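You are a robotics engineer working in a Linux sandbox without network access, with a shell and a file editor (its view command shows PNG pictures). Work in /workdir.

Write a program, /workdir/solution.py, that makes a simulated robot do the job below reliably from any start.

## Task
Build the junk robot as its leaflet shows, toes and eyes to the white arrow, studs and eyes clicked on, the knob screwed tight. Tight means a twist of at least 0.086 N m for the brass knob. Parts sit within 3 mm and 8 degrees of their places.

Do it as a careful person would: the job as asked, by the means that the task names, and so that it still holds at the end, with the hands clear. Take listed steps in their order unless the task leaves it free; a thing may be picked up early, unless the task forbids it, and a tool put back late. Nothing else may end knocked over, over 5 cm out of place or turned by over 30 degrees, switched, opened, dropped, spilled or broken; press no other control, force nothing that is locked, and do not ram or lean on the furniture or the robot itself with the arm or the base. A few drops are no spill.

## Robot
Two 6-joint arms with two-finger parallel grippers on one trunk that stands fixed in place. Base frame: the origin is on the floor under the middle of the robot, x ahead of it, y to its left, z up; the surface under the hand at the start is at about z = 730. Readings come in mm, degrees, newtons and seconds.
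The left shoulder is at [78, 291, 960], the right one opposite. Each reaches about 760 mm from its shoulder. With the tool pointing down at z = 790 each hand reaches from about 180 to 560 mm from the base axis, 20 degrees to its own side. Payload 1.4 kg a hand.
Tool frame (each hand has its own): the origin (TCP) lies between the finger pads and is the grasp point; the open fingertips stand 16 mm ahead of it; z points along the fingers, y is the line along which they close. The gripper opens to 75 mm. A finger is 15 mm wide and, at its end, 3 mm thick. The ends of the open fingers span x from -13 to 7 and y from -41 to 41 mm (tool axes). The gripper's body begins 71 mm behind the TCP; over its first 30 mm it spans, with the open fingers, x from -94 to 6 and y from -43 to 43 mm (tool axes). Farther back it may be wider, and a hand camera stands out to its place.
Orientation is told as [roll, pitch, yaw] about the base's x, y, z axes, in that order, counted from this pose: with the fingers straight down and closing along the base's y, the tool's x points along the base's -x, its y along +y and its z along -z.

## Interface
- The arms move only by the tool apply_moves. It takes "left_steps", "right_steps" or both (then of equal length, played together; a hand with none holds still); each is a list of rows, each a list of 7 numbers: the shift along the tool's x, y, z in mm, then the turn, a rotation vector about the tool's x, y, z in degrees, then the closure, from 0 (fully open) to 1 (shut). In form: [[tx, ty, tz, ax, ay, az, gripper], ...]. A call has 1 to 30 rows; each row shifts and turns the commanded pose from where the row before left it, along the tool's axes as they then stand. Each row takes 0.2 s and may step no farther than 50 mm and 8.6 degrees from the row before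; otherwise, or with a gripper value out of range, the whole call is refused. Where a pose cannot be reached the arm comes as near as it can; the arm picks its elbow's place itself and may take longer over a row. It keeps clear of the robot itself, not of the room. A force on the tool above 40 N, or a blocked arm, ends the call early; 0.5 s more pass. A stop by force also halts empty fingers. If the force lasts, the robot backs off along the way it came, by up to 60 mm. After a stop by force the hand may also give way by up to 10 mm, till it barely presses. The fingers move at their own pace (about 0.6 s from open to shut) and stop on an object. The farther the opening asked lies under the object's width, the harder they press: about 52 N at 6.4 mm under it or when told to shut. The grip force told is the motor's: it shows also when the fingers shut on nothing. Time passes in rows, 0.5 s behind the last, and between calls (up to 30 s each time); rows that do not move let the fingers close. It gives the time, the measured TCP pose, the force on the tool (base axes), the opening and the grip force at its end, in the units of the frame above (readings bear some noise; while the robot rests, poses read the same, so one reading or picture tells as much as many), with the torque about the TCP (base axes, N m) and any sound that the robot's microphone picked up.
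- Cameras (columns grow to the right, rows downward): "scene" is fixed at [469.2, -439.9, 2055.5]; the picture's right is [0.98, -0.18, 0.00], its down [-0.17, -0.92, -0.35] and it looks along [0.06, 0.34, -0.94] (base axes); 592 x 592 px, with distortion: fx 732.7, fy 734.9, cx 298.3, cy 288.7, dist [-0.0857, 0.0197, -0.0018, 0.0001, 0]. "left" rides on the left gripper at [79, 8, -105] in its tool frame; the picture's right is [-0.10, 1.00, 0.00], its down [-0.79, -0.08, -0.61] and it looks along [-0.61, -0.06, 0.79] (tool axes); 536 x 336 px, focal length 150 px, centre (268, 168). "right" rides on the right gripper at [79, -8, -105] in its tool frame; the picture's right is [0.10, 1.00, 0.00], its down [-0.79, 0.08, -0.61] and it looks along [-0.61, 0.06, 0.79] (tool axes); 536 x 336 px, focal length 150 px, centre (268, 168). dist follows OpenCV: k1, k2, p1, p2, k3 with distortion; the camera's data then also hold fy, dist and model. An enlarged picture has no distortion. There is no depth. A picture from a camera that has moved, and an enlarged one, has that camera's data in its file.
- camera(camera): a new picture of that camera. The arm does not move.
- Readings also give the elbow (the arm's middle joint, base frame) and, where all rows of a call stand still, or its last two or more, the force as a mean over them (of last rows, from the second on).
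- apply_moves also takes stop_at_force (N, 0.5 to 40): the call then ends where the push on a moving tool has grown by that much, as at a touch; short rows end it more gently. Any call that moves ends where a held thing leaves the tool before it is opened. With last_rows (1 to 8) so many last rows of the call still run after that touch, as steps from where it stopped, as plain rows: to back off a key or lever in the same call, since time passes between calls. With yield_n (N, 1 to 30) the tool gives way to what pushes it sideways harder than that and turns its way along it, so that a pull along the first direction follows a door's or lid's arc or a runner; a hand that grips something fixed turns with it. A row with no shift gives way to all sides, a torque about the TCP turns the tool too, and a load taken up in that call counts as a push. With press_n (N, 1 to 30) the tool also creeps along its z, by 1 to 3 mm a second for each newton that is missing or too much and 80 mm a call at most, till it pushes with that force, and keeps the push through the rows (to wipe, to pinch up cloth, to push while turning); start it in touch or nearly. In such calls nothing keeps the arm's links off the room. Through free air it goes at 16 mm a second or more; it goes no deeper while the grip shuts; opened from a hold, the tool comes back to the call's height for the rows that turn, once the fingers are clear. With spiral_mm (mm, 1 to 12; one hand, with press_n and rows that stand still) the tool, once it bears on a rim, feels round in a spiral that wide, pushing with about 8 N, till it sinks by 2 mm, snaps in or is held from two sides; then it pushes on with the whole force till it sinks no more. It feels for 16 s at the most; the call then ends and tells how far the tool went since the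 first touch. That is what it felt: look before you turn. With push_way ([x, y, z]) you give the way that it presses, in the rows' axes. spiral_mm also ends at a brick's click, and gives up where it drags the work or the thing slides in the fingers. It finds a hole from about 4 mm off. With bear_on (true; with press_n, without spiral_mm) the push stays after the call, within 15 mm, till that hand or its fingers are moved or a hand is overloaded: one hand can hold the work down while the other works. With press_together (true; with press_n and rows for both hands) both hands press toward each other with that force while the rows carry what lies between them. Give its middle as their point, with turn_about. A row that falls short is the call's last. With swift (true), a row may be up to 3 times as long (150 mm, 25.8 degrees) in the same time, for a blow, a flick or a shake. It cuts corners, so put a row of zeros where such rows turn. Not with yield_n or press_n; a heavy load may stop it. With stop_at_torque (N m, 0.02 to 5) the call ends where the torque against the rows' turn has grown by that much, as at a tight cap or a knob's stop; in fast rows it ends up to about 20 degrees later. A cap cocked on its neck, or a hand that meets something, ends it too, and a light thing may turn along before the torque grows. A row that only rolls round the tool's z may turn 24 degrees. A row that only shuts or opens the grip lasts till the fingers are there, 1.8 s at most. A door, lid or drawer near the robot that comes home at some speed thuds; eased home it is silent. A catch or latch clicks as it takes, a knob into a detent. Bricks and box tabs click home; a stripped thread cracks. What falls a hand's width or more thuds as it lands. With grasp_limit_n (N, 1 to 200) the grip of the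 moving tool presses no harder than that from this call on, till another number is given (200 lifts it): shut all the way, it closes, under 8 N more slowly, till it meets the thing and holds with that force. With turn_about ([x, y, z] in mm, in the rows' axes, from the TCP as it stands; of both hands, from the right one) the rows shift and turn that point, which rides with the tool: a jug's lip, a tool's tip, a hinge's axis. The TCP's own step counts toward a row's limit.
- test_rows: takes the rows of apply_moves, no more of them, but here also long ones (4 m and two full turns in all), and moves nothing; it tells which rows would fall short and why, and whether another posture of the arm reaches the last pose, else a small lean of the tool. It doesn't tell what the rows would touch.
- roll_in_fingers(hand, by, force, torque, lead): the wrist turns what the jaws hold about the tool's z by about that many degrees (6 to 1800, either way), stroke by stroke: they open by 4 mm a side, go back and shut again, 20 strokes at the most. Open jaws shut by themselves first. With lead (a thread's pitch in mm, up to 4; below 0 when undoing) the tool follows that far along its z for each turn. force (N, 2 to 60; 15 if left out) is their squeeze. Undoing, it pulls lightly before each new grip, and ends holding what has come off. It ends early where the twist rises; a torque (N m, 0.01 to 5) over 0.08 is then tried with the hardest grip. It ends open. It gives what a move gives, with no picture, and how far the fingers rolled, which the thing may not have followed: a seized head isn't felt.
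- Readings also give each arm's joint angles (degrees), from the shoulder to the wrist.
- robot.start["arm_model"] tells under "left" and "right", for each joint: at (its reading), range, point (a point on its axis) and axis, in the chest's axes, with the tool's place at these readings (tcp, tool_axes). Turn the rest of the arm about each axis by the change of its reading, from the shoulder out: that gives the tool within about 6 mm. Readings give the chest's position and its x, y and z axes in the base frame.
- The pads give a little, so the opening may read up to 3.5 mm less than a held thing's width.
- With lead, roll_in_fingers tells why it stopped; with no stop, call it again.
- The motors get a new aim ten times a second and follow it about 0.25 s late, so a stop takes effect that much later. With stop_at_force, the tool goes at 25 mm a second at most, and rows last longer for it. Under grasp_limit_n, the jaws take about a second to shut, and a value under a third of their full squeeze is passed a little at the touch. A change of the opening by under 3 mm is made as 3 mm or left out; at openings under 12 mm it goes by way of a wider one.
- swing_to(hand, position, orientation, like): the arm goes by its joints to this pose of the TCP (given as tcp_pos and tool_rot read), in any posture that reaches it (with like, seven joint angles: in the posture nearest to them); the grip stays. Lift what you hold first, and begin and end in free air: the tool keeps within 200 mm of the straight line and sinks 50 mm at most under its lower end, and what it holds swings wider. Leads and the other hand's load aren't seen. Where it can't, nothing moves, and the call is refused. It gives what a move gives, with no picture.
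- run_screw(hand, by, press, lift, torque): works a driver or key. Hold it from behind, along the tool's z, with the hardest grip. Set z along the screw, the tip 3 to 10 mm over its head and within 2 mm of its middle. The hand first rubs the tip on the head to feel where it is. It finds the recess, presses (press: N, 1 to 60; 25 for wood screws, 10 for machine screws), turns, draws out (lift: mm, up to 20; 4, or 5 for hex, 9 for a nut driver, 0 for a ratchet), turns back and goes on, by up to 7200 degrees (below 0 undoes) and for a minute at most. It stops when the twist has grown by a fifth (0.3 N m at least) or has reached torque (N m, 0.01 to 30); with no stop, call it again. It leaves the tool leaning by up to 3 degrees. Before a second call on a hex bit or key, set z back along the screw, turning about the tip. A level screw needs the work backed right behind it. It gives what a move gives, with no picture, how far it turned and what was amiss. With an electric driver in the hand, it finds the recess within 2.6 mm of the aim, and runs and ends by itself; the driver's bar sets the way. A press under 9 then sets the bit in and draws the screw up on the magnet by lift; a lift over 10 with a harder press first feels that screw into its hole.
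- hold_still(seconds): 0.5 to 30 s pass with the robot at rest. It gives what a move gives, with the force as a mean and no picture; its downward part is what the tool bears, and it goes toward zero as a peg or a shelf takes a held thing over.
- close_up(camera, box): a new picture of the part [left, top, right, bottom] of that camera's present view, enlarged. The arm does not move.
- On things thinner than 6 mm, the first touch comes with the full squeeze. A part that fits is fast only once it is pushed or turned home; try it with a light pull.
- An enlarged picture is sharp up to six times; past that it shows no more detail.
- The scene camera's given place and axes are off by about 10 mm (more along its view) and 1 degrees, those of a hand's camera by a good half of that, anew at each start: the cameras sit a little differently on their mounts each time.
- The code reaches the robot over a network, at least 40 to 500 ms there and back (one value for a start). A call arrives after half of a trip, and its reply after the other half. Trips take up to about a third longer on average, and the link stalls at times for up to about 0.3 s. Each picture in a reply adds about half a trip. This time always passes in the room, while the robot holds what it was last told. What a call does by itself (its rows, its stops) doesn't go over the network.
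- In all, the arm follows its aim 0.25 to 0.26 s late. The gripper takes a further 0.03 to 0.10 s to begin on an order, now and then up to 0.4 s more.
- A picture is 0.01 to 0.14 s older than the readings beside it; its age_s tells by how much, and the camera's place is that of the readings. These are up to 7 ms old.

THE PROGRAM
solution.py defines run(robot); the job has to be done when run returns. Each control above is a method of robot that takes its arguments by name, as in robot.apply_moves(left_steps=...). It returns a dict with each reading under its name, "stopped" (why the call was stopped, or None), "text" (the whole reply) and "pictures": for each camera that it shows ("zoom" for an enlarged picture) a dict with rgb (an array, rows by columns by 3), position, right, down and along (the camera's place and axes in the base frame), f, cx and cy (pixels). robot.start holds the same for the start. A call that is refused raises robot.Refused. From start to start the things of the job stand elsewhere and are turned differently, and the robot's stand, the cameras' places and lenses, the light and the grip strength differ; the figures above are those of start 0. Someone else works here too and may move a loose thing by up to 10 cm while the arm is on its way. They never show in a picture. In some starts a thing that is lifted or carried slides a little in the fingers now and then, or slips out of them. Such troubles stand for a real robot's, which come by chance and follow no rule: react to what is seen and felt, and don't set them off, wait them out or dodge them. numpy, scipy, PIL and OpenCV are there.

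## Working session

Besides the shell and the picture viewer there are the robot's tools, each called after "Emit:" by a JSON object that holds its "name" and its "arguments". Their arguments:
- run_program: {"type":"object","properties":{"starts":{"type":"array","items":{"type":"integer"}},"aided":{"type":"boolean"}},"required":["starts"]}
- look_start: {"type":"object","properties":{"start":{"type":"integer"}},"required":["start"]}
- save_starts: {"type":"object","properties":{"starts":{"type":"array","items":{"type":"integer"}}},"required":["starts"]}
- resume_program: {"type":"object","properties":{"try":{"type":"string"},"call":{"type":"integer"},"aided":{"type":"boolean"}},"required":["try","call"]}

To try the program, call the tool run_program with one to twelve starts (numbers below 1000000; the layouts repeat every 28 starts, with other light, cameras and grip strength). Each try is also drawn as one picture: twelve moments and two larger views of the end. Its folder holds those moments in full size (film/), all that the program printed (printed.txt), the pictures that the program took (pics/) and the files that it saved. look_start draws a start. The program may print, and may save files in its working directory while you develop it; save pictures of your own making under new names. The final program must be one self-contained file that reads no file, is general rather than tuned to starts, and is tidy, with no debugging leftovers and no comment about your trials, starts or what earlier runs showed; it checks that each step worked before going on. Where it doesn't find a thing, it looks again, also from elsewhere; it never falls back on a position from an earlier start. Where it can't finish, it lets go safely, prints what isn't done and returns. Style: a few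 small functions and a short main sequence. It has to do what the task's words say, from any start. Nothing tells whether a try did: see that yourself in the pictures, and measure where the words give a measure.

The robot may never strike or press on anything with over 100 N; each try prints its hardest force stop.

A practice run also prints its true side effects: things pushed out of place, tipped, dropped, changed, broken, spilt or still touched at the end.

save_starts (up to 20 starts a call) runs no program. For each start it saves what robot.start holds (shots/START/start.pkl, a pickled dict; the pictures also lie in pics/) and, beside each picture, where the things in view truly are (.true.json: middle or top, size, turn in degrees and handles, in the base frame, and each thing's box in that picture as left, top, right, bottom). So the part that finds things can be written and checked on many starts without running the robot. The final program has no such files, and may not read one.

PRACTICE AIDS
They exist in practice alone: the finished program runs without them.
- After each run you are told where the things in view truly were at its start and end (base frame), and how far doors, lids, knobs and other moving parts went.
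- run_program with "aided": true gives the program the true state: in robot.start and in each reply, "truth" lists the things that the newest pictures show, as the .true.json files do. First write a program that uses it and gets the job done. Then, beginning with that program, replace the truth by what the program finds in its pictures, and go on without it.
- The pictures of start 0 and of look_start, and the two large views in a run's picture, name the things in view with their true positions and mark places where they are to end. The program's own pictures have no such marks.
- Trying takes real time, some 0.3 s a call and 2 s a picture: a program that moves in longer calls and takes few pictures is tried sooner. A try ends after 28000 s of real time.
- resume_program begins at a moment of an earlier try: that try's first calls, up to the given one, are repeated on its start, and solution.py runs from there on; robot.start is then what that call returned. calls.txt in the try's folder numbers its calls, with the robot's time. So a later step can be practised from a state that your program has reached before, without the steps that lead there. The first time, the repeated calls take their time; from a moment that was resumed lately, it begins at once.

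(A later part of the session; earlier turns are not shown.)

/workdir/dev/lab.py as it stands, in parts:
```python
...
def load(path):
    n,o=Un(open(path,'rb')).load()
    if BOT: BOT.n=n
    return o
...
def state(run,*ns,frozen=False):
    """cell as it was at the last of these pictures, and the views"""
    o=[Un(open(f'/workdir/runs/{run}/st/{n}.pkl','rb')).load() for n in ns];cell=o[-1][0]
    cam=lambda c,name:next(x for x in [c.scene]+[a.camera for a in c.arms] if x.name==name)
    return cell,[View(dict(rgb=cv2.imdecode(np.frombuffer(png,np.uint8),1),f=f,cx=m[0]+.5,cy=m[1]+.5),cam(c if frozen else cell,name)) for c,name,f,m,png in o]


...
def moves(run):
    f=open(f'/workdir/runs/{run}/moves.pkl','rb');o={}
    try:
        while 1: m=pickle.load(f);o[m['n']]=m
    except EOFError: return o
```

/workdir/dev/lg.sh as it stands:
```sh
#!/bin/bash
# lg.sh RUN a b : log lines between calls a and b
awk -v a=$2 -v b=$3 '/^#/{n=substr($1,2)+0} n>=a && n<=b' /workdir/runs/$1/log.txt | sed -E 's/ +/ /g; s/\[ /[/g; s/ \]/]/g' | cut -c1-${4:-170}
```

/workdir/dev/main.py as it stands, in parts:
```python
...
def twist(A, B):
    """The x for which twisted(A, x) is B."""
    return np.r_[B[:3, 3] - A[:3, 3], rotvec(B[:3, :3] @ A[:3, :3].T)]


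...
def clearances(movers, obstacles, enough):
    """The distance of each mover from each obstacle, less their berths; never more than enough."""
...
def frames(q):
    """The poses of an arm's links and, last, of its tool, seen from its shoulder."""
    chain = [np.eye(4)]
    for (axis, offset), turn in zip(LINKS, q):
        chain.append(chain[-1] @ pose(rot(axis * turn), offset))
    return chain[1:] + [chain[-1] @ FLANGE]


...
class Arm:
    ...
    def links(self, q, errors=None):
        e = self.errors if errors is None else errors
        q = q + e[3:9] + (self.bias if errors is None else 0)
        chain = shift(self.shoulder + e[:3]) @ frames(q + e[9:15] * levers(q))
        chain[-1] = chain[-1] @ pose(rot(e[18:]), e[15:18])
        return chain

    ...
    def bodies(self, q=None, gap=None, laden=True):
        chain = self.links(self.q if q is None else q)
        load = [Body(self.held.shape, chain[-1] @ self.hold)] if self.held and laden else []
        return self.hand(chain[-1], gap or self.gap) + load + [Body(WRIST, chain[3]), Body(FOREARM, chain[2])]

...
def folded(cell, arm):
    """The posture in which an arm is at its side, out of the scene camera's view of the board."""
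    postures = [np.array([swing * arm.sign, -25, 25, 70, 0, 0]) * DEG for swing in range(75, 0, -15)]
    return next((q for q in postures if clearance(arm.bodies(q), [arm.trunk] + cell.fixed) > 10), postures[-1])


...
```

View /tmp/a.png

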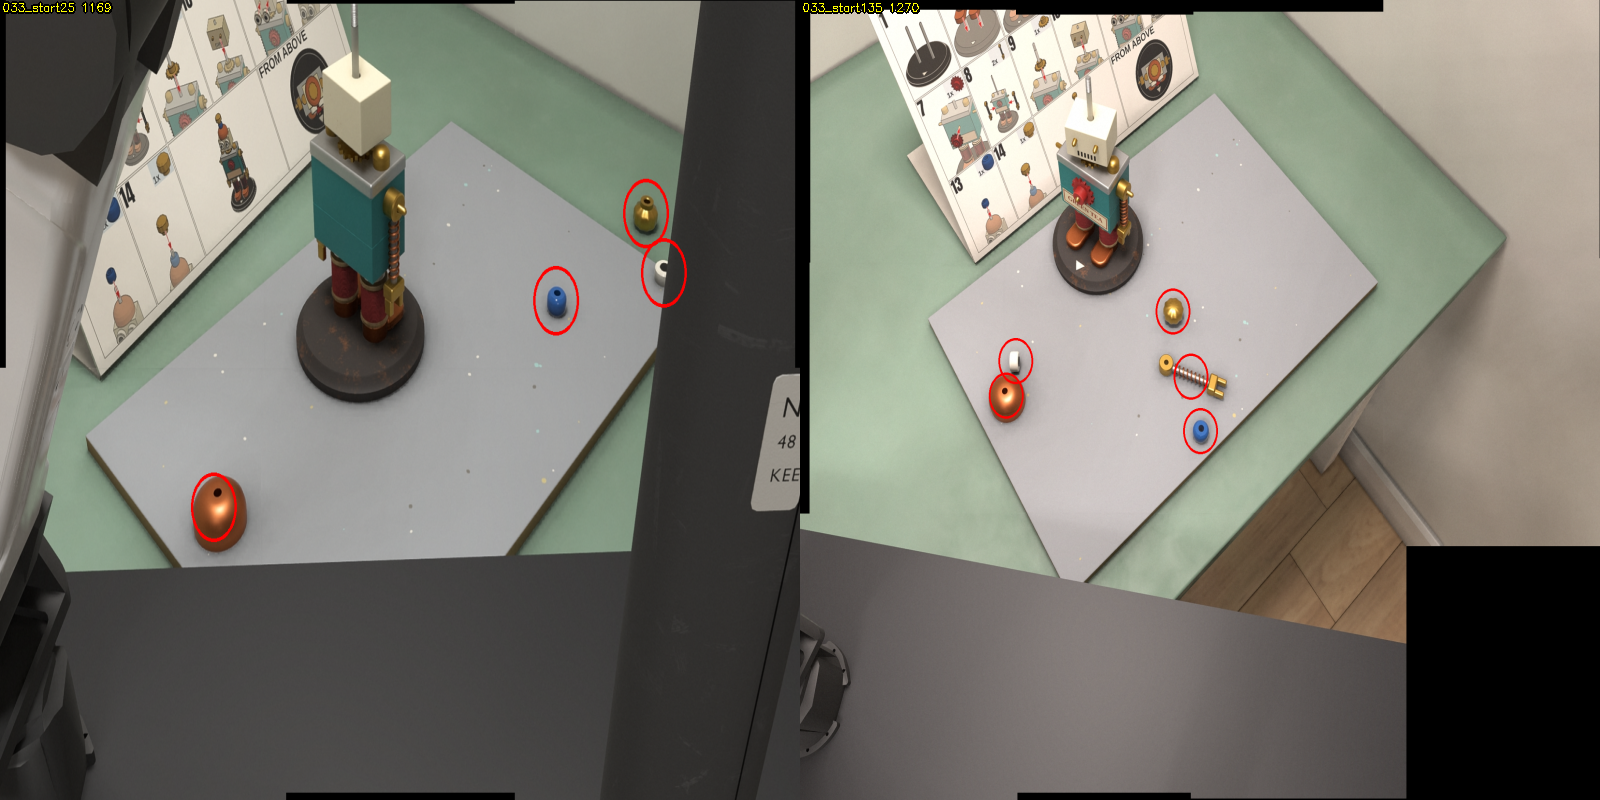

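```bash
cd /workdir/dev; sed -n 1,300p src/9a_plan.py
```

```text
# ---------------------------------------------------------------- choosing grips

FRONT = rot(X * np.pi / 2)


class Seat:
    """Where a part belongs: on which host, at what pose there, and how far its peg stands out from that."""

    def __init__(self, kind, host, place, peg, R=EYE):
        self.kind, self.host, self.local, self.peg = kind, host, pose(R, place), peg
        self.level, self.part, self.fast, self.pressed = R[2, 2] < 0.5, None, False, False
        self.turns = [(pose(rot(Z * spin * DEG)) @ about(kind.centre, Y * flip), 0 if kind.plain else abs(spin) / 140)
                      for spin in range(-kind.swing, kind.swing + 1, 15) for flip in (0, np.pi)[:1 + kind.ends_alike]]

    def at(self, out=0.0):
        """The part's pose when it is so far out along the peg."""
        return self.host.T @ self.local @ shift(Z * out)

    def from_tip(self, part):
        """Where a part's hole is, seen from the tip of the peg."""
        return apply(inv(self.at(self.peg)), part.T[:3, 3])


class Grip:
    """One way for an arm to take a part: the tool's pose in the part's frame, and the width there."""

    def __init__(self, arm, local, width):
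        self.arm, self.local, self.width = arm, local, width


def tool_on(point, bearing, lean):
    """The tool's pose, in a part's frame, for taking it at a point."""
    R = rot(Z * (bearing + 90) * DEG) @ rot(-Y * lean * DEG) @ DOWN
    return pose(R, point - R @ [3 * -R[2, 0] - 0.5, 0, 11 if point[2] < 15 else 6])


@cache
def catalogue(kind):
    """All grips on a kind of part: tool poses, widths, and a number shared by those that differ only by its symmetry."""
    def closes_freely(T):
        return clearance(fingers(T, width + 1) + [Body(HAND, T)], part, 1) > 0 and clearance(fingers(T, width + 8), part, 3) > 2.2

    entries, part = [], [Body(kind, np.eye(4))]
    for point, width, bearings, *tilt in kind.grips:
        tilt = about(np.array(point), Y * sum(tilt) * DEG)
        for bearing in [0] if bearings is ALL_ROUND else np.r_[bearings, np.add(bearings, 180)]:
            for lean in np.arange(-180, 180, 7.5):
                tools = (tilt @ shift(Z * up) @ tool_on(point, bearing, lean) for up in np.arange(0, 4, 0.7))
                tool = next(filter(closes_freely, tools), None)
                spins = () if tool is None else np.arange(0, 360, 15) * DEG if bearings is ALL_ROUND else [0]
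                entries += [(pose(rot(Z * spin)) @ tool, width, len(entries) + n * (not kind.plain))
                            for n, spin in enumerate(spins)]
    return [np.array(column) for column in zip(*entries)]


class Chances:
    """What each grip of the catalogue costs each arm on a part that lies at T, leaving aside what is around it."""

    def __init__(self, cell, kind, T):
        self.arms, self.T, (self.tools, self.widths, _) = cell.arms, T, catalogue(kind)
        upward = T[2] @ self.tools
        i = np.flatnonzero((abs(upward[:, 1]) < 0.55) & (upward[:, 2] < -0.45))
        tools, spans = T @ self.tools[i], np.ones((len(i), 1, 3))
        spans[:, 0, 1] = self.widths[i] / 2 + 7
        tips = box((-7, 6), (-1, 1), (16,)) * spans @ tools[:, :3, :3].swapaxes(1, 2) + tools[:, None, :3, 3]
        self.lifts, self.costs = np.zeros(len(upward)), np.full((2, len(upward)), np.inf, np.float32)
        self.lifts[i] = lifts = (ground(cell, tips) + 1.8 - tips[..., 2]).max(1, initial=0)
        tools[:, 2, 3] += lifts
        for costs, arm in zip(self.costs, cell.arms):
            costs[i] = (0.7 * arm.strain(tools) + 0.3 * arm.strain(shift(Z * 25) @ tools)
                        + 1.2 * (1 + tools[:, 2, 2]) + abs(tools[:, 2, 1]) + np.where(lifts < 5, 0.1 * lifts, np.inf))
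        self.costs = (self.costs + 0.3 * (self.widths != self.widths[0])).ravel()

    def grip(self, n):
        side, n = divmod(n, len(self.tools))
        return Grip(self.arms[side], shift(self.T[2, :3] * self.lifts[n]) @ self.tools[n], self.widths[n])

    def ranked(self):
        return [(self.costs[n], self.grip(n)) for n in np.argsort(self.costs)[:np.isfinite(self.costs).sum()]]


def room(cell, grip, T, part, spare):
    """The clearance of an arm that has a part at T between its fingers, with spare mm of opening."""
    bodies = grip.arm.bodies(grip.arm.solve(T @ grip.local), grip.width + spare, False)
    return clearance(bodies, cell.obstacles(grip.arm, part), 9)


def crowding(cell, grip, T, part):
    """How unwelcome a grip is for what lies around it."""
    gaps = []
    for height in (0, 8, 25):
        gaps.append(room(cell, grip, shift(Z * height) @ T, part, 12))
        if gaps[-1] < len(gaps):
            return np.inf
    return 0.15 * (9 - gaps[1])


def seat_costs(arm, tools, seat):
    """What it costs an arm to seat a part with each of its turns and each of these grips, leaving aside what is around."""
    turns, extra = map(np.array, zip(*seat.turns))
    tip, tools = seat.at(seat.peg + 12), turns[:, None] @ tools
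    askew = np.arcsin(unit(tip[:3, 3] - arm.shoulder) @ tip[:3, 2])
    strains = arm.strain(tip @ tools.reshape(-1, 4, 4)).reshape(tools.shape[:2])
    return strains + 2 * (1 + tools[..., 2, 2]) ** 2 + 4 * askew ** 2 + extra[:, None] + norm(tools[..., :2, 3]) ** 2 / 1000


def mountings(cell, grip, part, seat):
    """The cheapest way to seat a part held so: cost, the part's turn on the seat, and how far out it is let go."""
    best, costs = (np.inf, None, None), seat_costs(grip.arm, grip.local, seat)[:, 0]
    fall = np.clip(seat.peg - 20, 0, 40)
    for n in np.argsort(costs):
        if costs[n] >= min(best[0], 5):
            break
        turn, reached, least = seat.turns[n][0], np.inf, np.inf
        for out in [*np.linspace(seat.peg + 12, 6, int(seat.peg / 15) + 2), 0]:
            T = seat.at(out) @ turn
            if leeway(grip.arm.solve(T @ grip.local)) < 0 or (gap := room(cell, grip, T, part, 6)) < (3 if out and fall else 0.5):
                break
            reached, least = out, min(least, gap) if out else least
        cost = costs[n] + (reached / 30 if fall else 3 * np.exp(-least / 2.5))
        if reached <= fall and cost < best[0]:
            best = cost, turn, reached
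    return best


def awkwardness(cell, part, T):
    """How bad a place is for a part: far from both shoulders, close to the trunk or close to other things."""
    body = Body(part.shape, T)
    far = min(norm((body.centre - arm.shoulder)[:2]) for arm in cell.arms)
    cramped = 30 - clearance([body], cell.resting(part), 30) + 0.4 * max(0, 150 - norm((body.centre - cell.stand.centre)[:2]))
    return max(far - 520, 0) / 30 + max(310 - body.centre[0], 0) / 20 + cramped / 15 + on_edge(cell, body)


def free_places(cell, part, rests=None, most=250):
    """Poses in which a part could be laid on the board, clear of the others; upright, unless other rests are given."""
    kind, places, others = part.shape, [], cell.resting(part)
    rests = rests or [EYE, DOWN][:1 + kind.ends_alike]
    for _ in range(10 * most):
        R = rot(Z * RANDOM.uniform(0, 2 * np.pi)) @ rests[RANDOM.integers(len(rests))]
        spot = apply(cell.board.T, [*RANDOM.uniform(-1, 1, 2) * (BOARD.pieces[0].half[:2] - min(kind.radius, 45) - 8), 0])
        T = pose(R, spot - R @ kind.centre * [1, 1, 0] - Z * (kind.corners @ R[2]).min())
        if norm((spot - cell.stand.centre)[:2]) > 110 and clearance([Body(kind, T)], others) > 14:
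            places.append(T)
        if len(places) == most:
            break
    return places


def cheapest_chain(steps, finish):
    """The cheapest (place, grip) pairs that lead from place 0 to a finish: take, lay down, take, and so on."""
    levels = [finish]
    for _ in range(2 * (len(steps) > 1)):
        levels.append((steps[1:] + (steps[1:] + levels[-1]).min(1)[:, None]).min(0) + 0.8)
    hops = np.argmin([(steps[0] + level).min() for level in levels])
    chain = [(0, np.argmin(steps[0] + levels[hops]))]
    for level in levels[:hops][::-1]:
        place = 1 + np.argmin(steps[1:, chain[-1][1]] + (steps[1:] + level).min(1))
        chain += [(place, chain[-1][1]), (place, np.argmin(steps[place] + level))]
    return chain


def way_to_seat(cell, part, seat, places):
    """The cost of bringing a part to its seat, the first grip, and where that lays it down (None: on the seat)."""
    chances, (tools, _, sorts) = [Chances(cell, part.shape, T) for T in [part.T] + places], catalogue(part.shape)
    steps, sorts = np.float32([c.costs for c in chances]), np.r_[sorts, sorts + len(sorts)]
    finish = np.float32([seat_costs(arm, tools, seat).min(0) for arm in cell.arms]).ravel()
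    best, checked = (9.0, None, None), set()

    def cost():
        return sum(steps[pair] for pair in chain) + 0.4 * (len(chain) - 1) + finish[last]

    for attempt in range(400):
        chain = cheapest_chain(steps, finish)
        last = chain[-1][1]
        if cost() > best[0] - 0.1 - 0.005 * attempt:
            break
        for place, n in set(chain) - checked:
            extra = crowding(cell, chances[place].grip(n), chances[place].T, part)
            steps[place, n] += extra
            steps[place] += min(extra, 0.1) * (place > 0)
        if sorts[last] not in checked:
            finish[sorts == sorts[last]] = mountings(cell, chances[chain[-1][0]].grip(last), part, seat)[0]
        checked |= {*chain, sorts[last]}
        if cost() < best[0]:
            best = cost(), chances[0].grip(chain[0][1]), chances[chain[1][0]].T if len(chain) > 1 else None
    return best


def way_to_right(cell, part):
    """The cost, the grip and the place for laying a toppled part down as upright as may be; from there it settles by itself."""
    kind, tilt = part.shape, part.shape.tilt(part.T)
    turns = [rot(axis * by * DEG) for axis in (Y, X)[:2 - kind.plain] for by in range(-180, 180, 15)]
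    places = free_places(cell, part, [R for R in turns if 55 * DEG < tilt - kind.tilt(R) < 125 * DEG] + [EYE] * int(tilt < 1), 700)
    here, there = Chances(cell, kind, part.T), [Chances(cell, kind, T) for T in places]
    costs = here.costs + [c.costs + 2.5 * kind.tilt(c.T) + awkwardness(cell, part, c.T) / 2 for c in there]
    at_start = cache(lambda n: crowding(cell, here.grip(n), part.T, part))
    for place, n in zip(*np.unravel_index(np.argsort(costs, axis=None)[:min(np.isfinite(costs).sum(), 20000)], costs.shape)):
        if at_start(n) < np.inf and crowding(cell, here.grip(n), shift(Z) @ places[place], part) < np.inf:
            return 3 + kind.tilt(places[place]), here.grip(n), places[place]
    return 9.0, None, None


def next_move(cell, seat):
    """Which part to take, by which grip (None: it has to be brought near first), and where to lay it for a new grip."""
    loose = [part for part in cell.loose(seat.kind) if part.sure]
    if not loose:
        raise Trouble(f"no {seat.kind.name} is in sight")
    plans = [(*way_to_seat(cell, part, seat, []), part) for part in loose]
    for part in loose * int(min(plan[0] - plan[3].regrips for plan in plans) > 2.2):
        plans.append((*way_to_seat(cell, part, seat, free_places(cell, part)), part))
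        if seat.kind.tilt(part.T) > 50 * DEG and min(plan[0] for plan in plans) > 4:
            plans.append((*way_to_right(cell, part), part))
    cost, grip, T, part = min(plans, key=lambda plan: (plan[0], awkwardness(cell, plan[3], plan[3].T)))
    log("  plan", cost)
    return part, grip, T


def way_aside(cell, part, holds, rests=None):
    """The best of these grips (with their costs) for laying a part down in easy reach, and where; or None twice."""
    places = np.array(free_places(cell, part, rests))
    bad = np.array([awkwardness(cell, part, T) + max(T[0, 3] + 60 - cell.stand.T[0, 3], 0) / 150 for T in places])
    bad += angle(places[:, :3, 0], cell.stand.T[:3, 0]) / 2 * (part.shape is HEAD)
    bad += 9 * (norm(places[:, :3, 3] - part.T[:3, 3]) < 80) * (not part.carrier)
    costs = np.array([cost + bad + grip.arm.strain(places @ grip.local) for cost, grip in holds])
    for n in np.argsort(costs, axis=None)[:min(np.isfinite(costs).sum(), 300)]:
        grip, T = holds[n // len(places)][1], places[n % len(places)]
        if crowding(cell, grip, shift(Z * 2 * bool(part.carrier)) @ T, part) < 0.8:
            return grip, T
    return None, None


def free_grips(cell, part, most):
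    """Some grips, with their costs, that take a part where it lies."""
    found = []
    for cost, grip in Chances(cell, part.shape, part.T).ranked():
        cost += crowding(cell, grip, part.T, part) if len(found) < most else np.inf
        found += [(cost, grip)] * int(cost < np.inf)
    return found


def good_pulls(cell, part):
    """Shifts that would slide a part to a better place, with their costs."""
    now, pulls, others = awkwardness(cell, part, part.T), [], cell.resting(part)
    gap, level = clearance([part], others, 3), ground(cell, apply(part.T, part.shape.corners)).max()
    for _ in range(500):
        pull = rot(Z * RANDOM.uniform(0, 2 * np.pi)) @ X * RANDOM.uniform(20, 130)
        way = [Body(part.shape, shift(step) @ part.T) for step in np.linspace(pull / 8, pull, 8)]
        levels = ground(cell, np.array([body.centre for body in way]))
        beyond = (abs(apply(inv(cell.board.T), way[-1].centre)[:2]) - BOARD.pieces[0].half[:2]).max()
        cost = awkwardness(cell, part, way[-1].T) + norm(pull) / 150 + (levels.min() < level)
        if cost < now - 0.1 and levels.max() <= level and beyond < 45:
            pulls.append((cost + 2 * (clearance(way, others, 3) < gap - 1), pull))
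    return pulls


def fingertips_at(arm, point, lean, roll):
    """A pose, drawn at random, in which the fingertips are at a point; they lean by so many degrees and roll by up to so many."""
    corners, (aside, share) = box((-6.5, 5.5), (0,), (16,)), RANDOM.uniform(-1, 1, 2)
    R = rot(Z * (heading(point - arm.shoulder) + 0.5 * aside)) @ rot(-Y * lean * DEG) @ DOWN @ rot(Z * share * roll * DEG)
    return pose(R, point - R @ corners[np.argmin(corners @ R[2])])


def tip_room(cell, arm, T, gap, part):
    """The clearance of an arm whose fingers are at T, apart from the part that they touch."""
    q = arm.solve(T)
    return clearance(arm.bodies(q, gap), cell.obstacles(arm, part), 10) if leeway(q) > DEG else 0


def rake_gap(part):
    return 0.4 * part.shape.grips[0][1]


def rakes(cell, part):
    """Ways, drawn at random, to hook the fingers' edges over a part's far rim: cost, arm, tool pose and the way they rake."""
    skin, gap = apply(part.T, part.shape.skin[:, :3]), rake_gap(part)
    for arm in cell.arms * 500:
        top = apply(part.T, part.shape.grips[RANDOM.integers(len(part.shape.grips))][0])
        top[2] = skin[norm((skin - top)[:, :2]) < 8, 2].max() - 1
        lean = np.interp(norm((top - arm.shoulder)[:2]), [380, 730], [0, 64]) + RANDOM.uniform(-10, 10)
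        T = fingertips_at(arm, top, lean, 75) @ shift(Z * RANDOM.uniform(4, 16))
        way, depth = unit(T[:3, 0] * [1, 1, 0]), top[2] - apply(T, [[6, s * gap / 2, 16] for s in (1, -1)])[:, 2].max()
        if depth < 0.5 or leeway(arm.solve(T)) < 0:
            continue
        behind = (shift(-way * by) @ T for by in np.arange(6, 60, 1.5))
        T = next((P for P in behind if clearance(fingers(P, gap), [part], 3) > 1.5), None)
        if T is not None and all(tip_room(cell, arm, shift(Z * up) @ T, gap, part) > 1 + up / 8 for up in (0, 22)):
            yield arm.strain(T) - min(depth, 6) / 4 + abs(T[2, 1]), arm, T, way


def best_drag(cell, part):
    """An arm, a tool pose and a shift by which the fingertips rake a part to a better place; or None."""
    starts = list(rakes(cell, part))
    trials = [(cost + extra + arm.strain(shift(pull) @ T) + 3 * angle(way, pull), arm, T, pull)
              for cost, pull in good_pulls(cell, part) for extra, arm, T, way in starts if angle(way, pull) < 25 * DEG]
    for _, arm, T, pull in sorted(trials, key=lambda t: t[0]):
        if all(tip_room(cell, arm, shift(step) @ T, rake_gap(part), part) > 0.5 for step in np.linspace(pull, pull / 6, 6)):
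            return arm, T, pull
    return None
```

```bash
cd /workdir/dev; bash lg.sh 033_start24 1221 1520 100 | grep -vE "marks|sees| gap|hold" | awk 'NR<62'
```

```text
#1221 seat 0.55 [-0.03 0.54 0.14] [0.07 0.21 -0.86]
#1221 == ckpt clock 2629 cpu 262 real 2677
#1221 ==== seat 14 eye
#1221 plan 1.46
#1221 take eye right lean 37.5 [450.38 -63.32 747.45]
#1230 trim 1 [0.29 0.31 -0.09]
#1233 mounting 0.94 0
#1241 work 0.59 [0.24 6.19 12.88] [-0.01 -0.01 1.74] [-2.7 -2.5 0.8]
#1248 trim failed 7 [-2.38 1.23 -3.7]
#1250 work 0.59 [0.93 2.73 13.29] [1.08 1.16 1.44] [1.2 0.9 -0.4]
#1258 trim failed 8 [1.11 -0.86 -1.42]
#1260 work 0.57 [0.64 1.72 13.13] [1.42 1.52 2.56] [-3.7 -2.2 0.5]
#1263 work 0.57 [2.49 -3.72 14.73] [0.47 0.5 -0.54] [4.3 2.2 -1.8]
#1275 trim failed 12 [-1.34 0.86 -1.72]
#1277 work 0.54 [1.33 2.28 14.09] [3.18 3.41 0.46] [-2.5 -2.2 0.4]
#1287 trim failed 10 [-0.29 0.43 -2.35]
#1289 work 0.56 [1.17 2.31 14.26] [5.27 5.65 0.3] [-4.2 -2.2 -0.3]
#1296 trim failed 7 [-0.1 0.5 -1.8]
#1298 work 0.58 [0.95 1.47 14.53] [7.52 8.01 -0.27] [2. 2.5 -1.2]
#1306 trim failed 8 [-2.08 1.05 -2.22]
#1309 work 0.34 [-0.95 4.29 0.33] [9.08 11.18 -4.04] [2. 0.4 -0.6]
#1312 work 0.57 [-4.68 5.01 13.01] [8.17 12.6 -10.33] [-2.9 -1.4 -0.7]
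#1312 !! Trying again: the right arm would pass its limits
#1320 laid [-0.39 2.17 2.12 0.25 0.23 0.46] [0.4 0.1 0.4]
#1334 plan 1.98
#1334 take eye right lean 52.5 [339.09 56.66 747.45]
#1350 trim 7 [0.19 -0.45 0.01]
#1353 mounting 1.35 0
#1362 work 0.53 [-0.27 10.6 18.82] [0.6 0.94 1.74] [-4.8 -3.6 0.2]
#1365 work 0.47 [-1.27 -8.34 15.05] [0.41 0.63 -0.59] [0.8 0.7 -1.1]
#1369 trim 4 [-0.8 1.14 0.2]
#1371 work 0.47 [-1.37 1.67 13.98] [0.54 0.84 1.01] [-4.8 -2.6 0.2]
#1374 trim 3 [-1.69 1.03 -0.2]
#1376 work 0.5 [-1.1 -0.62 14.08] [1.18 1.83 0.38] [-1.2 -1.4 -0.4]
#1377 trim 1 [-0.32 -0.03 -0.43]
#1379 work 0.48 [-1.7 0.53 13.96] [1.13 1.74 0.88] [-2. -1.4 -0.8]
#1381 trim 2 [-0.77 0.63 0.]
#1383 work 0.49 [-1.51 -0. 14.21] [1.48 2.28 0.53] [-1.2 -1.5 -0.1]
#1383 trim 0 [-0.42 0.4 -0.02]
#1386 work 0.46 [-0.04 -0.13 -1.64] [0.59 0.88 3.28] [-0.7 -0.3 0.]
#1389 work 0.55 [-0.19 1.66 -1.35] [0.51 0.85 0.28] [-2.1 -1.8 0.8]
#1392 work 0.49 [-0.92 1.19 -1.42] [2.47 4.25 -0.02] [-2.4 -1.7 -0.4]
#1395 work 0.28 [1.27 2.31 10.14] [2.63 3.64 4.3] [1.9 0.4 0.1]
#1398 work 0.27 [-9.53 -4.09 17.49] [0.11 0.26 -12.77] [0. -0.1 -0.3]
#1398 !! Trying again: the right arm would pass its limits
#1405 laid [0.67 2.6 -0.2 0.19 -0.07 0.14] [0.3 0.1 -1.5]
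#1419 plan 3.0
#1419 take eye right lean -45.0 [399.69 -90.95 747.45]
#1432 trim 4 [-0.36 -0.71 -0.55]
#1435 mounting inf None
#1435 !! Trying again: the eye cannot be seated as it is held
#1442 laid [0.1 2.11 0.94 0.35 -0.22 0.12] [-1.6 -0.4 0.3]
#1456 plan 5.35
#1456 take eye right lean 0.0 [447.94 -21.35 747.45]
#1468 trim 4 [-0.04 0.06 -0.85]
#1476 laid [1.06 0.02 -0.43 0.09 -0.23 -0.03] [-2.7 -1.9 -1.]
#1479 plan 3.9
#1479 take eye right lean -45.0 [407.98 -55.1 747.45]
#1490 trim 3 [-0.57 -0.03 -0.27]
#1493 mounting inf None
#1493 !! Trying again: the eye cannot be seated as it is held
```

```bash
cd /workdir/dev; cat > t_nud.py <<'E'
from lab import *
np.set_printoptions(precision=1,suppress=True,linewidth=200)
M=moves(sys.argv[1])
for n in range(int(sys.argv[2]),int(sys.argv[3])):
    if n in M:
        m=M[n];print(n,m['side'][0],m['by'][:5],m['q0']/DEG,'pulse',(m['cmd'][0]-m['q0'])/DEG if m['by']=='nudge' else '','want',(m['cmd'][-1]-m['lead'].mean(0)-m['q0'])/DEG,'got',(m['q1']-m['q0'])/DEG)
E
python3 t_nud.py 033_start24 1242 1272 | sed -E 's/ +/ /g; s/\[ /[/g; s/ \]/]/g;s/-0\. /0 /g;s/0\. /0 /g'
```

```text
1242 r nudge [32.7 79. -45.8 -34. 69. 91.8] pulse [-0.2 3.3 -0.3 2.2 -2.6 -0.7] want [0 0.6 0 0.1 -0.3 0.] got [0 0.6 0.1 -0.3 -0.7 0.1]
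1243 r nudge [32.8 79.6 -45.7 -34.4 68.2 91.9] pulse [-0.2 -0.3 -0.3 2.9 2.1 -0.7] want [0 0 0 0.3 0.3 0.] got [0 0.1 -0.1 -0.8 0.3 0.7]
1244 r nudge [32.8 79.7 -45.9 -35.2 68.5 92.6] pulse [-0.2 -0.3 -0.3 4.1 1.7 -0.7] want [0 0 0 1.2 0.1 0.] got [0 0 -0.2 0.5 0 0.3]
1245 r nudge [32.8 79.7 -46.1 -34.7 68.5 92.9] pulse [-0.2 2.7 -0.3 0.5 2. -0.7] want [0 0.3 0 0 0.2 0.] got [-0.1 0.2 0 -0.5 0.1 0.6]
1246 r nudge [32.7 79.8 -46. -35.2 68.6 93.5] pulse [-0.2 -0.3 -0.3 4.4 2. -0.7] want [0 0 0 1.3 0.1 0.] got [-0.1 -0.1 0.2 -0.1 0.1 1.]
1247 r nudge [32.7 79.8 -45.9 -35.3 68.7 94.5] pulse [-0.2 2.8 -0.3 3.3 -1.8 -0.7] want [0 0.3 0 0.1 -0.2 0.] got [0 0 0.1 -0.5 -0.2 0.6]
1248 r nudge [32.6 79.7 -45.8 -35.8 68.5 95.1] pulse [-0.2 3.4 -0.3 3.7 -0.1 -0.7] want [0 0.4 0 0.1 0 0.] got [-0.1 0.3 -0.3 0 0 0.3]
1251 r nudge [32.6 80 -46.1 -35.8 68.5 95.4] pulse [-0.2 3.3 -0.3 0.5 -0.1 -0.7] want [0 0.3 0 0 0 0.] got [0 1.1 -0.8 0 -0.1 0.3]
1252 r nudge [32.6 81. -46.9 -35.8 68.4 95.7] pulse [-0.2 -4.4 -0.3 0.5 2.3 -0.7] want [0 -0.3 0 0 0.3 0.] got [0 0.1 -0.6 -0.1 0.3 0.6]
1253 r nudge [32.6 81.2 -47.4 -35.9 68.6 96.3] pulse [-0.2 -0.3 -0.3 -1.8 2.1 -0.7] want [0 0 0 -0.4 0.2 0.] got [0 0.1 -0.9 -0.6 0.2 0.4]
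1254 r nudge [32.6 81.3 -48.3 -36.5 68.9 96.8] pulse [-0.2 3.3 -0.3 0.5 2.1 -0.7] want [0 0.5 0 0 0.2 0.] got [0 1.4 -1.2 0.1 0.1 0.2]
1255 r nudge [32.6 82.7 -49.6 -36.4 69. 96.9] pulse [-0.2 -0.3 -0.3 -2.3 2.3 -0.7] want [0 0 0 -1.4 0.3 0.] got [0 0.1 -0.6 -1.5 0.2 0.5]
1256 r nudge [32.6 82.7 -50.1 -38. 69.2 97.4] pulse [-0.2 2.5 -0.3 0.5 2.2 -0.7] want [0 0.3 0 0 0.2 0.] got [0.1 0 0 -0.3 0.1 0.2]
1257 r nudge [32.7 82.7 -50.1 -38.3 69.3 97.6] pulse [-0.2 3. -0.3 0.5 -0.1 -0.7] want [0 0.4 0 0 0 0.] got [0 0.9 -0.4 -0.7 -0.1 0.7]
1258 r nudge [32.7 83.6 -50.5 -39. 69.3 98.4] pulse [-0.2 -0.3 -0.3 -2.1 -0.1 -0.7] want [0 0 0 -0.8 0 0.] got [0 0 0 -1.4 0 0.3]
1261 r glide [32.7 83.6 -50.5 -40.4 69.2 98.7] pulse want [0.1 -5.2 8.3 1.7 -2.5 -5.8] got [0.1 -4. 7.5 0.2 -2.8 -4.3]
1264 r nudge [32.8 79.5 -43. -40.3 66.4 94.3] pulse [-0.2 -4.9 -0.2 0.7 3.1 -0.8] want [0 -0.3 0 0 0.5 0.] got [-0.1 -0.4 -0.3 -0.9 0.5 0.5]
1265 r nudge [32.7 79.2 -43.4 -41.2 67. 94.9] pulse [-0.2 2.4 -0.2 0.7 0 -0.8] want [0 0.4 0 0 0 0.] got [-0.1 0.2 0 0 0 0.4]
1266 r nudge [32.6 79.4 -43.3 -41.2 67. 95.2] pulse [-0.2 -0.5 -0.2 5.2 2.2 -0.8] want [0 0 0 0.9 0.1 0.] got [-0.1 0.1 -0.1 0.2 0.2 0.4]
1267 r nudge [32.6 79.5 -43.4 -41. 67.2 95.6] pulse [1. -0.5 -0.2 5.2 -1.5 -0.8] want [0.2 0 0 0.9 -0.1 0.] got [0.1 0 -0.1 0.4 -0.2 0.4]
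1268 r nudge [32.7 79.5 -43.5 -40.6 67. 96.] pulse [-0.2 -0.5 -0.2 5.1 2.2 -0.8] want [0 0 0 0.8 0.2 0.] got [0 -0.1 0.2 0.4 0.2 0.4]
1269 r nudge [32.7 79.5 -43.4 -40.2 67.2 96.4] pulse [-0.2 -0.5 -0.2 4.5 -1.3 -0.8] want [0 0 0 0.4 -0.1 0.] got [0 0 0 0.3 0 0.3]
1270 r nudge [32.7 79.4 -43.4 -39.9 67.2 96.7] pulse [-0.2 -0.5 -0.2 4.5 0 -0.8] want [0 0 0 0.4 0 0.] got [0.1 0 -0.3 0.3 -0.1 0.8]
1271 r nudge [32.8 79.4 -43.7 -39.6 67.1 97.4] pulse [-0.2 -0.5 -0.2 5.2 2.4 -0.8] want [0 0 0 1.5 0.3 0.] got [0 0 -0.1 0.6 0.3 0.5]
```

```bash
cd /workdir/dev; cat > t_off.py <<'E'
from lab import *
np.set_printoptions(precision=1,suppress=True,linewidth=200)
def rows(run,side):
    o=[]
    for n,m in moves(run).items():
        if m['by']!='glide' or m['side']!=side or len(m['cmd'])<8 or m['goal'] is None: continue
        c=m['cmd'];d=c[-4]-c[-6]
        if (abs(d[1:])<0.4*DEG).any() or m['goal'][1][1:]==(False,): continue
        off=m['q1']-(c[-2]-np.sign(d)*FRICTION);ch=frames(m['q1'])
        x=twist(frames(m['q1']-off)[-1],ch[-1]);o.append(np.r_[n,m['q1']/DEG,off/DEG,x[:3],x[3:]/DEG,np.sign(d)])
    return np.array(o)
if __name__=='__main__':
  for s in sys.argv[1:]:
   for side in('left','right'):
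    o=rows('033_start'+s,side);print(s,side,len(o))
    for a in range(0,2400,400):
        k=o[(o[:,0]>=a)&(o[:,0]<a+400)]
        if len(k)>3: print('  ',a,len(k),np.median(k[:,13:19],0),np.std(k[:,16:19],0))
E
python3 t_off.py 24 118
```

```text
24 left 95
   0 26 [-2.6 -0.2 -2.   0.2  0.5  0. ] [0.3 0.7 0.4]
   400 14 [-6.4 -1.  -2.5  0.1  1.2  0. ] [0.4 0.4 0.3]
   800 18 [ 0.  -0.2 -0.9  0.1  0.2 -0.1] [0.4 0.6 0.7]
   1200 4 [-1.8 -0.4 -2.6 -0.1  0.4 -0.2] [0.3 0.2 0.2]
   1600 7 [-2.2  1.1 -2.2  0.1 -0.  -0.1] [0.4 0.6 0.2]
   2000 10 [-2.5  1.2 -3.9  0.1  0.3  0.1] [0.3 0.2 0.3]
24 right 65
   0 17 [-0.9 -0.3 -0.9 -0.2  0.3  0. ] [0.4 0.4 0.4]
   400 8 [-0.4 -1.5 -3.2 -0.4  0.3 -0.1] [0.7 0.6 0.3]
   800 13 [-0.7 -0.2 -6.4 -0.6  0.3  0. ] [0.6 0.6 0.3]
   1200 11 [-0.3  2.1 -2.5  0.7  0.2 -0.1] [0.4 0.5 0.2]
   1600 10 [ 1.5  2.8  0.1  0.8  0.3 -0. ] [0.4 0.4 0.2]
   2000 6 [-0.5 -0.  -4.2 -0.2  0.5  0.1] [0.8 0.5 0.3]
118 left 93
   0 21 [-0.9  0.1 -1.1  0.   0.2 -0.2] [0.3 0.4 0.5]
   400 19 [-1.4 -0.2 -2.5  0.1  0.5 -0.2] [0.3 0.4 0.4]
   800 13 [-0.9  0.4 -2.5  0.1  0.4 -0.2] [0.5 0.4 0.4]
   1200 27 [-0.2  0.2 -0.8 -0.   0.5 -0.4] [0.2 0.3 0.4]
   1600 13 [ 2.1  3.8 -0.1 -0.1  0.5 -0.5] [0.2 0.3 0.1]
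118 right 51
   0 22 [-1.6 -0.2 -0.7 -0.2  0.4 -0.2] [0.4 0.4 0.6]
   400 5 [-2.5  0.9 -2.2 -0.4  0.5 -0. ] [0.8 0.3 0.4]
   800 13 [-2.4  1.8 -1.1 -0.4  0.4  0.2] [0.4 0.4 0.5]
   1200 8 [-1.7  2.1  1.5 -0.4  0.2 -0.1] [0.2 0.3 0.3]
```

```bash
cd /workdir/dev; grep -c REFUSED ../runs/03[03]_*/log.txt | grep -v ':0'; grep -h -E "SOUND.*(short|meet)" ../runs/033_start{24,26}/log.txt | cut -c1-220;  bash lg.sh 033_start127 1047 1085 220; sed -n 1,175p src/7_cell.py | awk '/^def escape/{s=1} /^def margins/{s=1} /^(def|class) /&&!/escape|margins/{s=0} !s'
```

```text
../runs/033_start127/log.txt:2
#12 SOUND right hand out of reach, approached as far as the arm can: row 24 (row 24: the arm would meet the robot's body; short by 6.0 mm and 2.0 degrees)
#878 SOUND left hand out of reach, approached as far as the arm can: row 2 (row 2: the arm would meet the robot's body; short by 5.0 mm and 1.0 degrees)
#1960 SOUND right hand out of reach, approached as far as the arm can: row 3 (row 3: the arm can't take that pose from this posture; short by 14.0 mm and 2.0 degrees)
#860 SOUND right hand out of reach, approached as far as the arm can: row 1 (row 1: the arm can't take that pose from this posture; short by 0.0 mm and 4.0 degrees)
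#1047 best turn 0.5 0.0
#1047 !! Trying again: no spring arm is in sight
#1069 SOUND right hand out of reach, approached as far as the arm can: row 30 (row 30: the arm can't take that pose from this posture; short by 26.0 mm and 3.0 degrees)
#1073 SOUND right hand out of reach, approached as far as the arm can: row 25 (row 25: the arm would meet the robot's body; short by 6.0 mm and 2.0 degrees)
#1074 !! Trying again: the right arm falls short
#1075 SOUND right hand out of reach, approached as far as the arm can: row 2 (row 2: the arm would meet the robot's body; short by 34.0 mm and 7.0 degrees)
#1078 SOUND right hand out of reach, approached as far as the arm can: row 2 (row 2: the arm would meet the robot's body; short by 20.0 mm and 5.0 degrees)
#1079 !! Trying again: the right arm falls short
#1080 SOUND right hand out of reach, approached as far as the arm can: row 13 (row 13: the arm would meet the robot's body; short by 9.0 mm and 3.0 degrees)
#1083 SOUND right hand out of reach, approached as far as the arm can: row 2 (row 2: the arm would meet the robot's body; short by 30.0 mm and 7.0 degrees)
#1084 !! Trying again: the right arm falls short
#1085 SOUND right hand out of reach, approached as far as the arm can: row 2 (row 2: the arm would meet the robot's body; short by 24.0 mm and 5.0 degrees)
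# ---------------------------------------------------------------- the workplace

OPEN = 16.0
FIRM = 200
TIGHT = 0.11
HOME = 1.8


class Part(Body):
    """One of the things of the job; it is sure once the pictures leave no doubt about how it lies."""

    def __init__(self, kind):
        super().__init__(kind, None)
        self.regrips, self.sure = 0, False


class Cell:
    """The robot and what it knows of the things around it."""

    def __init__(self, robot):
        self.scene, self.arms = Camera(robot, "scene"), []
        self.parts = [Part(k) for k in (STAND, SHOE, SHOE, REEL, REEL, CHINA, CHINA, TIN, STUD, STUD, COG, LIMB, LIMB,
                                        COLLAR, HEAD, EYEBALL, EYEBALL, DOME, BLUE, KNOB)]
        self.stand, self.tin, self.head = (next(p for p in self.parts if p.shape is k) for k in (STAND, TIN, HEAD))
        self.arms += [Arm(robot, side, self.arms) for side in ("left", "right")]
        self.board, self.easel, self.fixed = None, None, []
        self.seats, self.phantoms, self.changed, self.patience = leaflet(self), [], False, 30

    def other(self, arm):
        return self.arms[arm is self.arms[0]]

    def resting(self, *but):
        return [p for p in self.parts if p.T is not None and p not in but and all(p is not a.held for a in self.arms)]

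    def built(self, *but):
        return [p for p in self.resting(*but) if p.rides(self.stand)]

    def loose(self, *kinds):
        return [p for p in self.resting(self.stand) if not p.carrier and p.shape in (kinds or [p.shape])]

    def obstacles(self, arm, *but):
        return [arm.trunk] + self.fixed + self.resting(*but)

    def screens(self):
        """All that may hide something from a camera."""
        bodies = [p for p in self.parts if p.T is not None] + [self.board, self.arms[0].trunk]
        for arm in self.arms:
            for body in arm.whole(laden=False):
                body.attach(arm.camera)
                bodies.append(body)
        return bodies


def way_is_free(arm, a, b, obstacles, slack):
    """Whether the straight way between two postures keeps clear; near its ends, slack will do."""
    length = abs(b - a) @ [450, 400, 350, 240, 170, 130]
    for t in RANDOM.permutation(np.linspace(0, 1, int(length / 28) + 3)[1:-1]):
        wanted = np.minimum(slack[0] + t * length / 15, slack[1] + (1 - t) * length / 15).clip(max=14)
        if (margins(arm, a + t * (b - a), obstacles) < wanted).any():
            return False
    return True


def step_aside(arm, q, attempt):
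    """A posture near q: at first one straight above it, later also one drawn in or shifted at random."""
    choice = RANDOM.integers(3) * (attempt > 7)
    if choice == 1:
        drawn_in = np.r_[q[0], RANDOM.uniform([-60, -10, 0], [0, 40, 60]) * DEG, q[4:] * RANDOM.uniform(0.5, 1)]
        return q + RANDOM.uniform(0.1, 1) * (drawn_in - q)
    way = RANDOM.normal(0, 45, 3) if choice else Z * RANDOM.uniform(20, min(50 + 25 * attempt, 240))
    return arm.solve(shift(way) @ arm.tool(q))


def route(arm, start, goal, obstacles):
    """Joint waypoints from one posture to another around the obstacles, or None. Ways grow from both ends until they meet."""
    def branch(path):
        return path, margins(arm, path[-1], obstacles) - 2

    def joins(a, b):
        return way_is_free(arm, a[0][-1], b[0][-1], obstacles, (a[1], b[1]))

    trees = [branch([start])], [branch([goal])]
    if joins(trees[0][0], trees[1][0]):
        return [goal]
    for attempt in range(500):
        own, other = trees[attempt % 2], trees[1 - attempt % 2]
        parent = own[RANDOM.integers(len(own)) * (attempt > 20)]
        new = branch(parent[0] + [step_aside(arm, parent[0][-1], attempt)])
        if leeway(new[0][-1]) > 0 and (new[1] >= np.minimum(12, parent[1])).all() and joins(parent, new):
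            own.append(new)
            for partner in other[:1] + other[1:][-2:]:
                if joins(new, partner):
                    return (new[0] + partner[0][::-1])[::1 - attempt % 2 * 2][1:]
    return None


def move(cell, arm, goal):
    """Take an arm to a posture, round all that is in its way."""
    if goal is arm.q:
        return
    other, way = cell.other(arm).whole(), None
    obstacles = cell.obstacles(arm) + other
    if clearance(arm.whole(goal), other) > -15:
        out, home = escape(arm, arm.q, obstacles), escape(arm, goal, obstacles)[::-1]
        way = route(arm, out[-1], home[0], obstacles)
    if way is None:
        raise Blocked(f"no free way for the {arm.side} arm")
    arm.bias = arm.bias * np.exp(-(norm(goal - arm.q) / 0.5) ** 2)
    for leg, pace in ((out[1:], 10), (way, 25 if arm.held else 33), (home[1:], 10)):
        if leg:
            arm.glide(leg, pace)


def travel(cell, arm, goal):
    """Take an arm to a posture; the other arm makes room where it has to."""
    try:
        move(cell, arm, goal)
    except Blocked:
        move(cell, cell.other(arm), folded(cell, cell.other(arm)))
        move(cell, arm, goal)


def set_fingers(cell, arm, opening):
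    """Open or shut the empty fingers, in a place where they meet nothing on their way."""
    for attempt in range(200 * (abs(opening - arm.opening) > 1)):
        q, obstacles = step_aside(arm, arm.q, attempt) if attempt else arm.q, cell.obstacles(arm)
        sweep = [finger for gap in np.linspace(arm.gap, opening, 6) for finger in fingers(arm.tool(q), gap)]
        if clearance(sweep, obstacles[1:]) > 10 and (not attempt or leeway(q) > 0 and clearance(arm.bodies(q), obstacles) > 10):
            travel(cell, arm, q)
            return arm.grip(opening)
    if abs(opening - arm.opening) > 1:
        raise Blocked(f"no room for the {arm.side} fingers")


def folded(cell, arm):
    """The posture in which an arm is at its side, out of the scene camera's view of the board."""
    postures = [np.array([swing * arm.sign, -25, 25, 70, 0, 0]) * DEG for swing in range(75, 0, -15)]
    return next((q for q in postures if clearance(arm.bodies(q), [arm.trunk] + cell.fixed) > 10), postures[-1])


def park(cell, *arms):
    for arm in arms or cell.arms:
```

```bash
cd /workdir/dev; sed -n 175,262p src/7_cell.py; python3 t_nud.py 033_start127 1066 1082 | sed -E 's/ +/ /g; s/\[ /[/g; s/ \]/]/g;s/-0\. /0 /g'; grep REFUSED ../runs/033_start127/log.txt;  python3 t_nud.py 033_start26 858 862 | sed -E 's/ +/ /g'; python3 t_nud.py 033_start24 1960 1961 | sed -E 's/ +/ /g'
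```

```text
    for arm in arms or cell.arms:
        if abs(folded(cell, arm) - arm.q).max() > 3 * DEG:
            travel(cell, arm, folded(cell, arm))
        if arm.astray:
            arm.astray = False
            arm.resync()


def aiming(arm, target, distance, bearing, lean, dip=0.0):
    """The posture whose camera looks at a target from a distance, the tool leaning toward a bearing."""
    R = rot(Z * bearing) @ rot(-Y * lean) @ DOWN
    sight = R @ rot(Y * dip) @ arm.mount[:3, 2]
    return arm.solve(pose(R, target - distance * sight - R @ arm.mount[:3, 3]))


def measure_mount(arm):
    """Find where a hand's camera truly sits, from its pictures of the fingers."""
    def attempt(_):
        return [fit([view], pair, {lens: doubt * spread(1, 0.09)}, [Body(HAND, shift(Z * 2))], reaches).min()
                for (view, pair), doubt, reaches in zip(shots, (6, 2), ((70, 20, 8, 3), (20, 8, 4, 3)))][-1]

    lens, shots = Body(None, arm.mount), []
    lens.gain = arm.camera.gain
    for opening in (25, 70):
        arm.grip(opening)
        shots.append((arm.camera.view(apply(arm.T, [0, 0, 4]), 36), fingers(np.eye(4), arm.gap)))
        shots[-1][0].camera = lens
    keep_best([lens], attempt, range(5))
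    arm.mount = lens.T
    arm.refresh()


def learn_errors(arm):
    """Fit the arm's error model to the places where its camera was found."""
    scale = np.r_[25, 25, 3, [3 * DEG] * 6, np.array([0.01, 2, 3, 6, 6, 0.01]) * DEG, spread(1, 0.4)]

    def misses(x):
        return np.array([twist(arm.links(q, x * scale)[-1] @ arm.mount, T) / spread(1, 0.23) for q, T in arm.sightings])

    x = arm.errors / scale
    for _ in range(4):
        now = misses(x)
        trust = 1 / np.sqrt(1 + (norm(now) / max(2 * np.median(norm(now)), 3)) ** 4)[:, None]
        J = np.array([((misses(x + 1e-3 * e) - now) * trust).ravel() / 1e-3 for e in np.eye(len(x))])
        x = x - np.linalg.solve(J @ J.T + np.eye(len(x)), J @ (now * trust).ravel() + x)
    arm.errors, arm.bias = x * scale, np.zeros(6)
    arm.refresh()


def calibrate(cell, arm):
    """Look at the board from many sides and learn how the arm's readings are off."""
    def sighting(doubt):
        reach, free = int(view.f * doubt / 60) + 7, {arm.camera: doubt * spread(1, 0.17)}
        return np.sort(fit([view], marks, free, cell.screens(), (reach, reach // 3, 4, 3)))[-6:].mean()

    marks, wanted = [cell.board] + cell.resting(), 12
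    park(cell, cell.other(arm))
    for _ in range(2000):
        known = len(arm.sightings)
        target = apply(cell.board.T, RANDOM.uniform([-130, -80, 0], [130, 80, 0]))
        bearing = heading(target - arm.shoulder) + (known > 1) * RANDOM.uniform(0.2, 1.3) * (-1) ** (known // 3)
        q = aiming(arm, target, RANDOM.uniform(220, 420), bearing, RANDOM.uniform(-15, 25 + 40 * (known > 2)) * DEG,
                   RANDOM.uniform(15, 35) * DEG)
        berth = 70 if known < 3 else 35
        if leeway(q) < 2 * DEG or clearance(arm.bodies(q), cell.obstacles(arm), berth) < berth:
            continue
        travel(cell, arm, q)
        view = arm.camera.view(target, 170)
        if known < 2:
            balance(cell, view)
        if keep_best([arm.camera], sighting, [16 if known == 0 else 6 if known < 4 else 3] * 4, 0.6) > 0.5:
            arm.sightings.append((arm.q, arm.camera.T))
            learn_errors(arm)
            arm.trunk.T = about(arm.shoulder, Z * arm.errors[3] / 2) @ shift(arm.errors[:3])
        if len(arm.sightings) == wanted:
            log(arm.errors[:3], arm.errors[3:15] / DEG, arm.errors[15:18], arm.errors[18:] / DEG)
            return
    raise Trouble(f"the {arm.side} camera does not find the board")


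def snap(*a):
    pass


def log(*a):
    print(*[np.round(x, 2) if isinstance(x, (float, np.ndarray)) else x for x in a], flush=True)
1066 l glide [-44.5 23.8 26.2 27.7 -3.4 -1.9] pulse want [4.5 14.1 -24.5 -1.8 -5. 22.2] got [4.3 13.9 -24.5 -1.7 -4.8 22.]
1072 l glide [-40.2 37.7 1.6 26. -8.3 20.1] pulse want [115.2 -62.7 23.4 44. 8.3 -20.1] got [116.1 -62. 22.3 44.2 8. -19.2]
1077 l glide [75.8 -24.2 23.8 70.2 -0.3 0.9] pulse want [-0.8 -0.8 1.2 -0.2 0.3 -0.9] got [-0.2 -1.1 0.4 -0.2 0.3 -0.5]
#1086 REFUSED swing_to
#1089 REFUSED swing_to
859 r push [ 39. 48.7 -30.3 25.5 14.1 -12.2] pulse want [ 0. 1.4 0.9 1.8 -0.3 -0. ] got [-0.1 0.3 0. -0.6 0.3 1. ]
```

```bash
cd /workdir/dev; sed -n '1068,1076p' ../runs/033_start127/calls.txt | cut -c1-200; python3 - <<'E'
from lab import *
np.set_printoptions(precision=1,suppress=True)
for n in range(1050,1072):
    if os.path.exists(f'../runs/033_start127/st/{n}.pkl'):
        c,v=state('033_start127',n);r=c.arms[1]
        if n%2: print(n,v[0].camera.name,r.q/DEG,r.T[:3,3],r.trunk.berth)
print(r.errors[:3],r.errors[3:9]/DEG,folded(c,r)/DEG)
c,_=load('../runs/033_start127/ck1094.pkl');r=c.arms[1];print(r.q/DEG,r.T[:3,3],r.trunk.berth,clearances(r.bodies(),[r.trunk],90).ravel(),folded(c,r)/DEG)
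print(np.array(r.links(r.q))[:,:3,3])
E
ls ../runs/033_start127/film | tail -3
```

```text
1068 1968.1 s close_up
1069 1975.7 s apply_moves
1070 1976.6 s swing_to
1071 1983.7 s apply_moves
1072 1987.2 s apply_moves
1073 1993.1 s apply_moves
1074 1994.0 s swing_to
1075 1995.3 s apply_moves
1076 1996.2 s swing_to
1051 scene [-76.3 -25.9  25.1  70.6   0.5  -1.3] [  97.5 -516.1 1028.2] 31.0
1053 scene [-76.3 -25.9  25.1  70.6   0.5  -1.3] [  97.5 -516.1 1028.2] 31.0
1055 scene [-76.3 -25.9  25.1  70.6   0.5  -1.3] [  97.5 -516.1 1028.2] 31.0
1057 scene [-76.3 -25.9  25.1  70.6   0.5  -1.3] [  97.5 -516.1 1028.2] 31.0
1059 scene [-76.3 -25.9  25.1  70.6   0.5  -1.3] [  97.5 -516.1 1028.2] 31.0
1061 left [-76.3 -25.9  25.1  70.6   0.5  -1.2] [  97.6 -516.1 1028.2] 31.0
1065 left [-76.3 -25.9  25.1  70.6   0.5  -1.2] [  97.6 -516.1 1028.2] 31.0
1067 left [-76.3 -25.9  25.1  70.6   0.5  -1.2] [  97.6 -516.1 1028.2] 31.0
[-14.8 -21.2   3.5] [ 0.8  0.4 -0.9 -2.4  0.7 -1.5] [-75. -25.  25.  70.   0.   0.]
[116.1 -31.2  12.  -27.8 -16.   91.4] [ -69.5  -93.5 1516. ] 67.0 [90. 90. 90. 90. 90. 90. 90.] [-75. -25.  25.  70.   0.   0.]
[[  45.2 -321.2  963.5]
 [  36.2 -303.4  963.5]
 [  97.3 -423.7 1190.4]
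 [   1.9 -235.8 1329. ]
 [ -19.9 -192.9 1385.2]
 [ -19.9 -192.9 1385.2]
 [ -69.5  -93.5 1516. ]]
09_1460s.png
10_1797s.png
11_2119s.png
```

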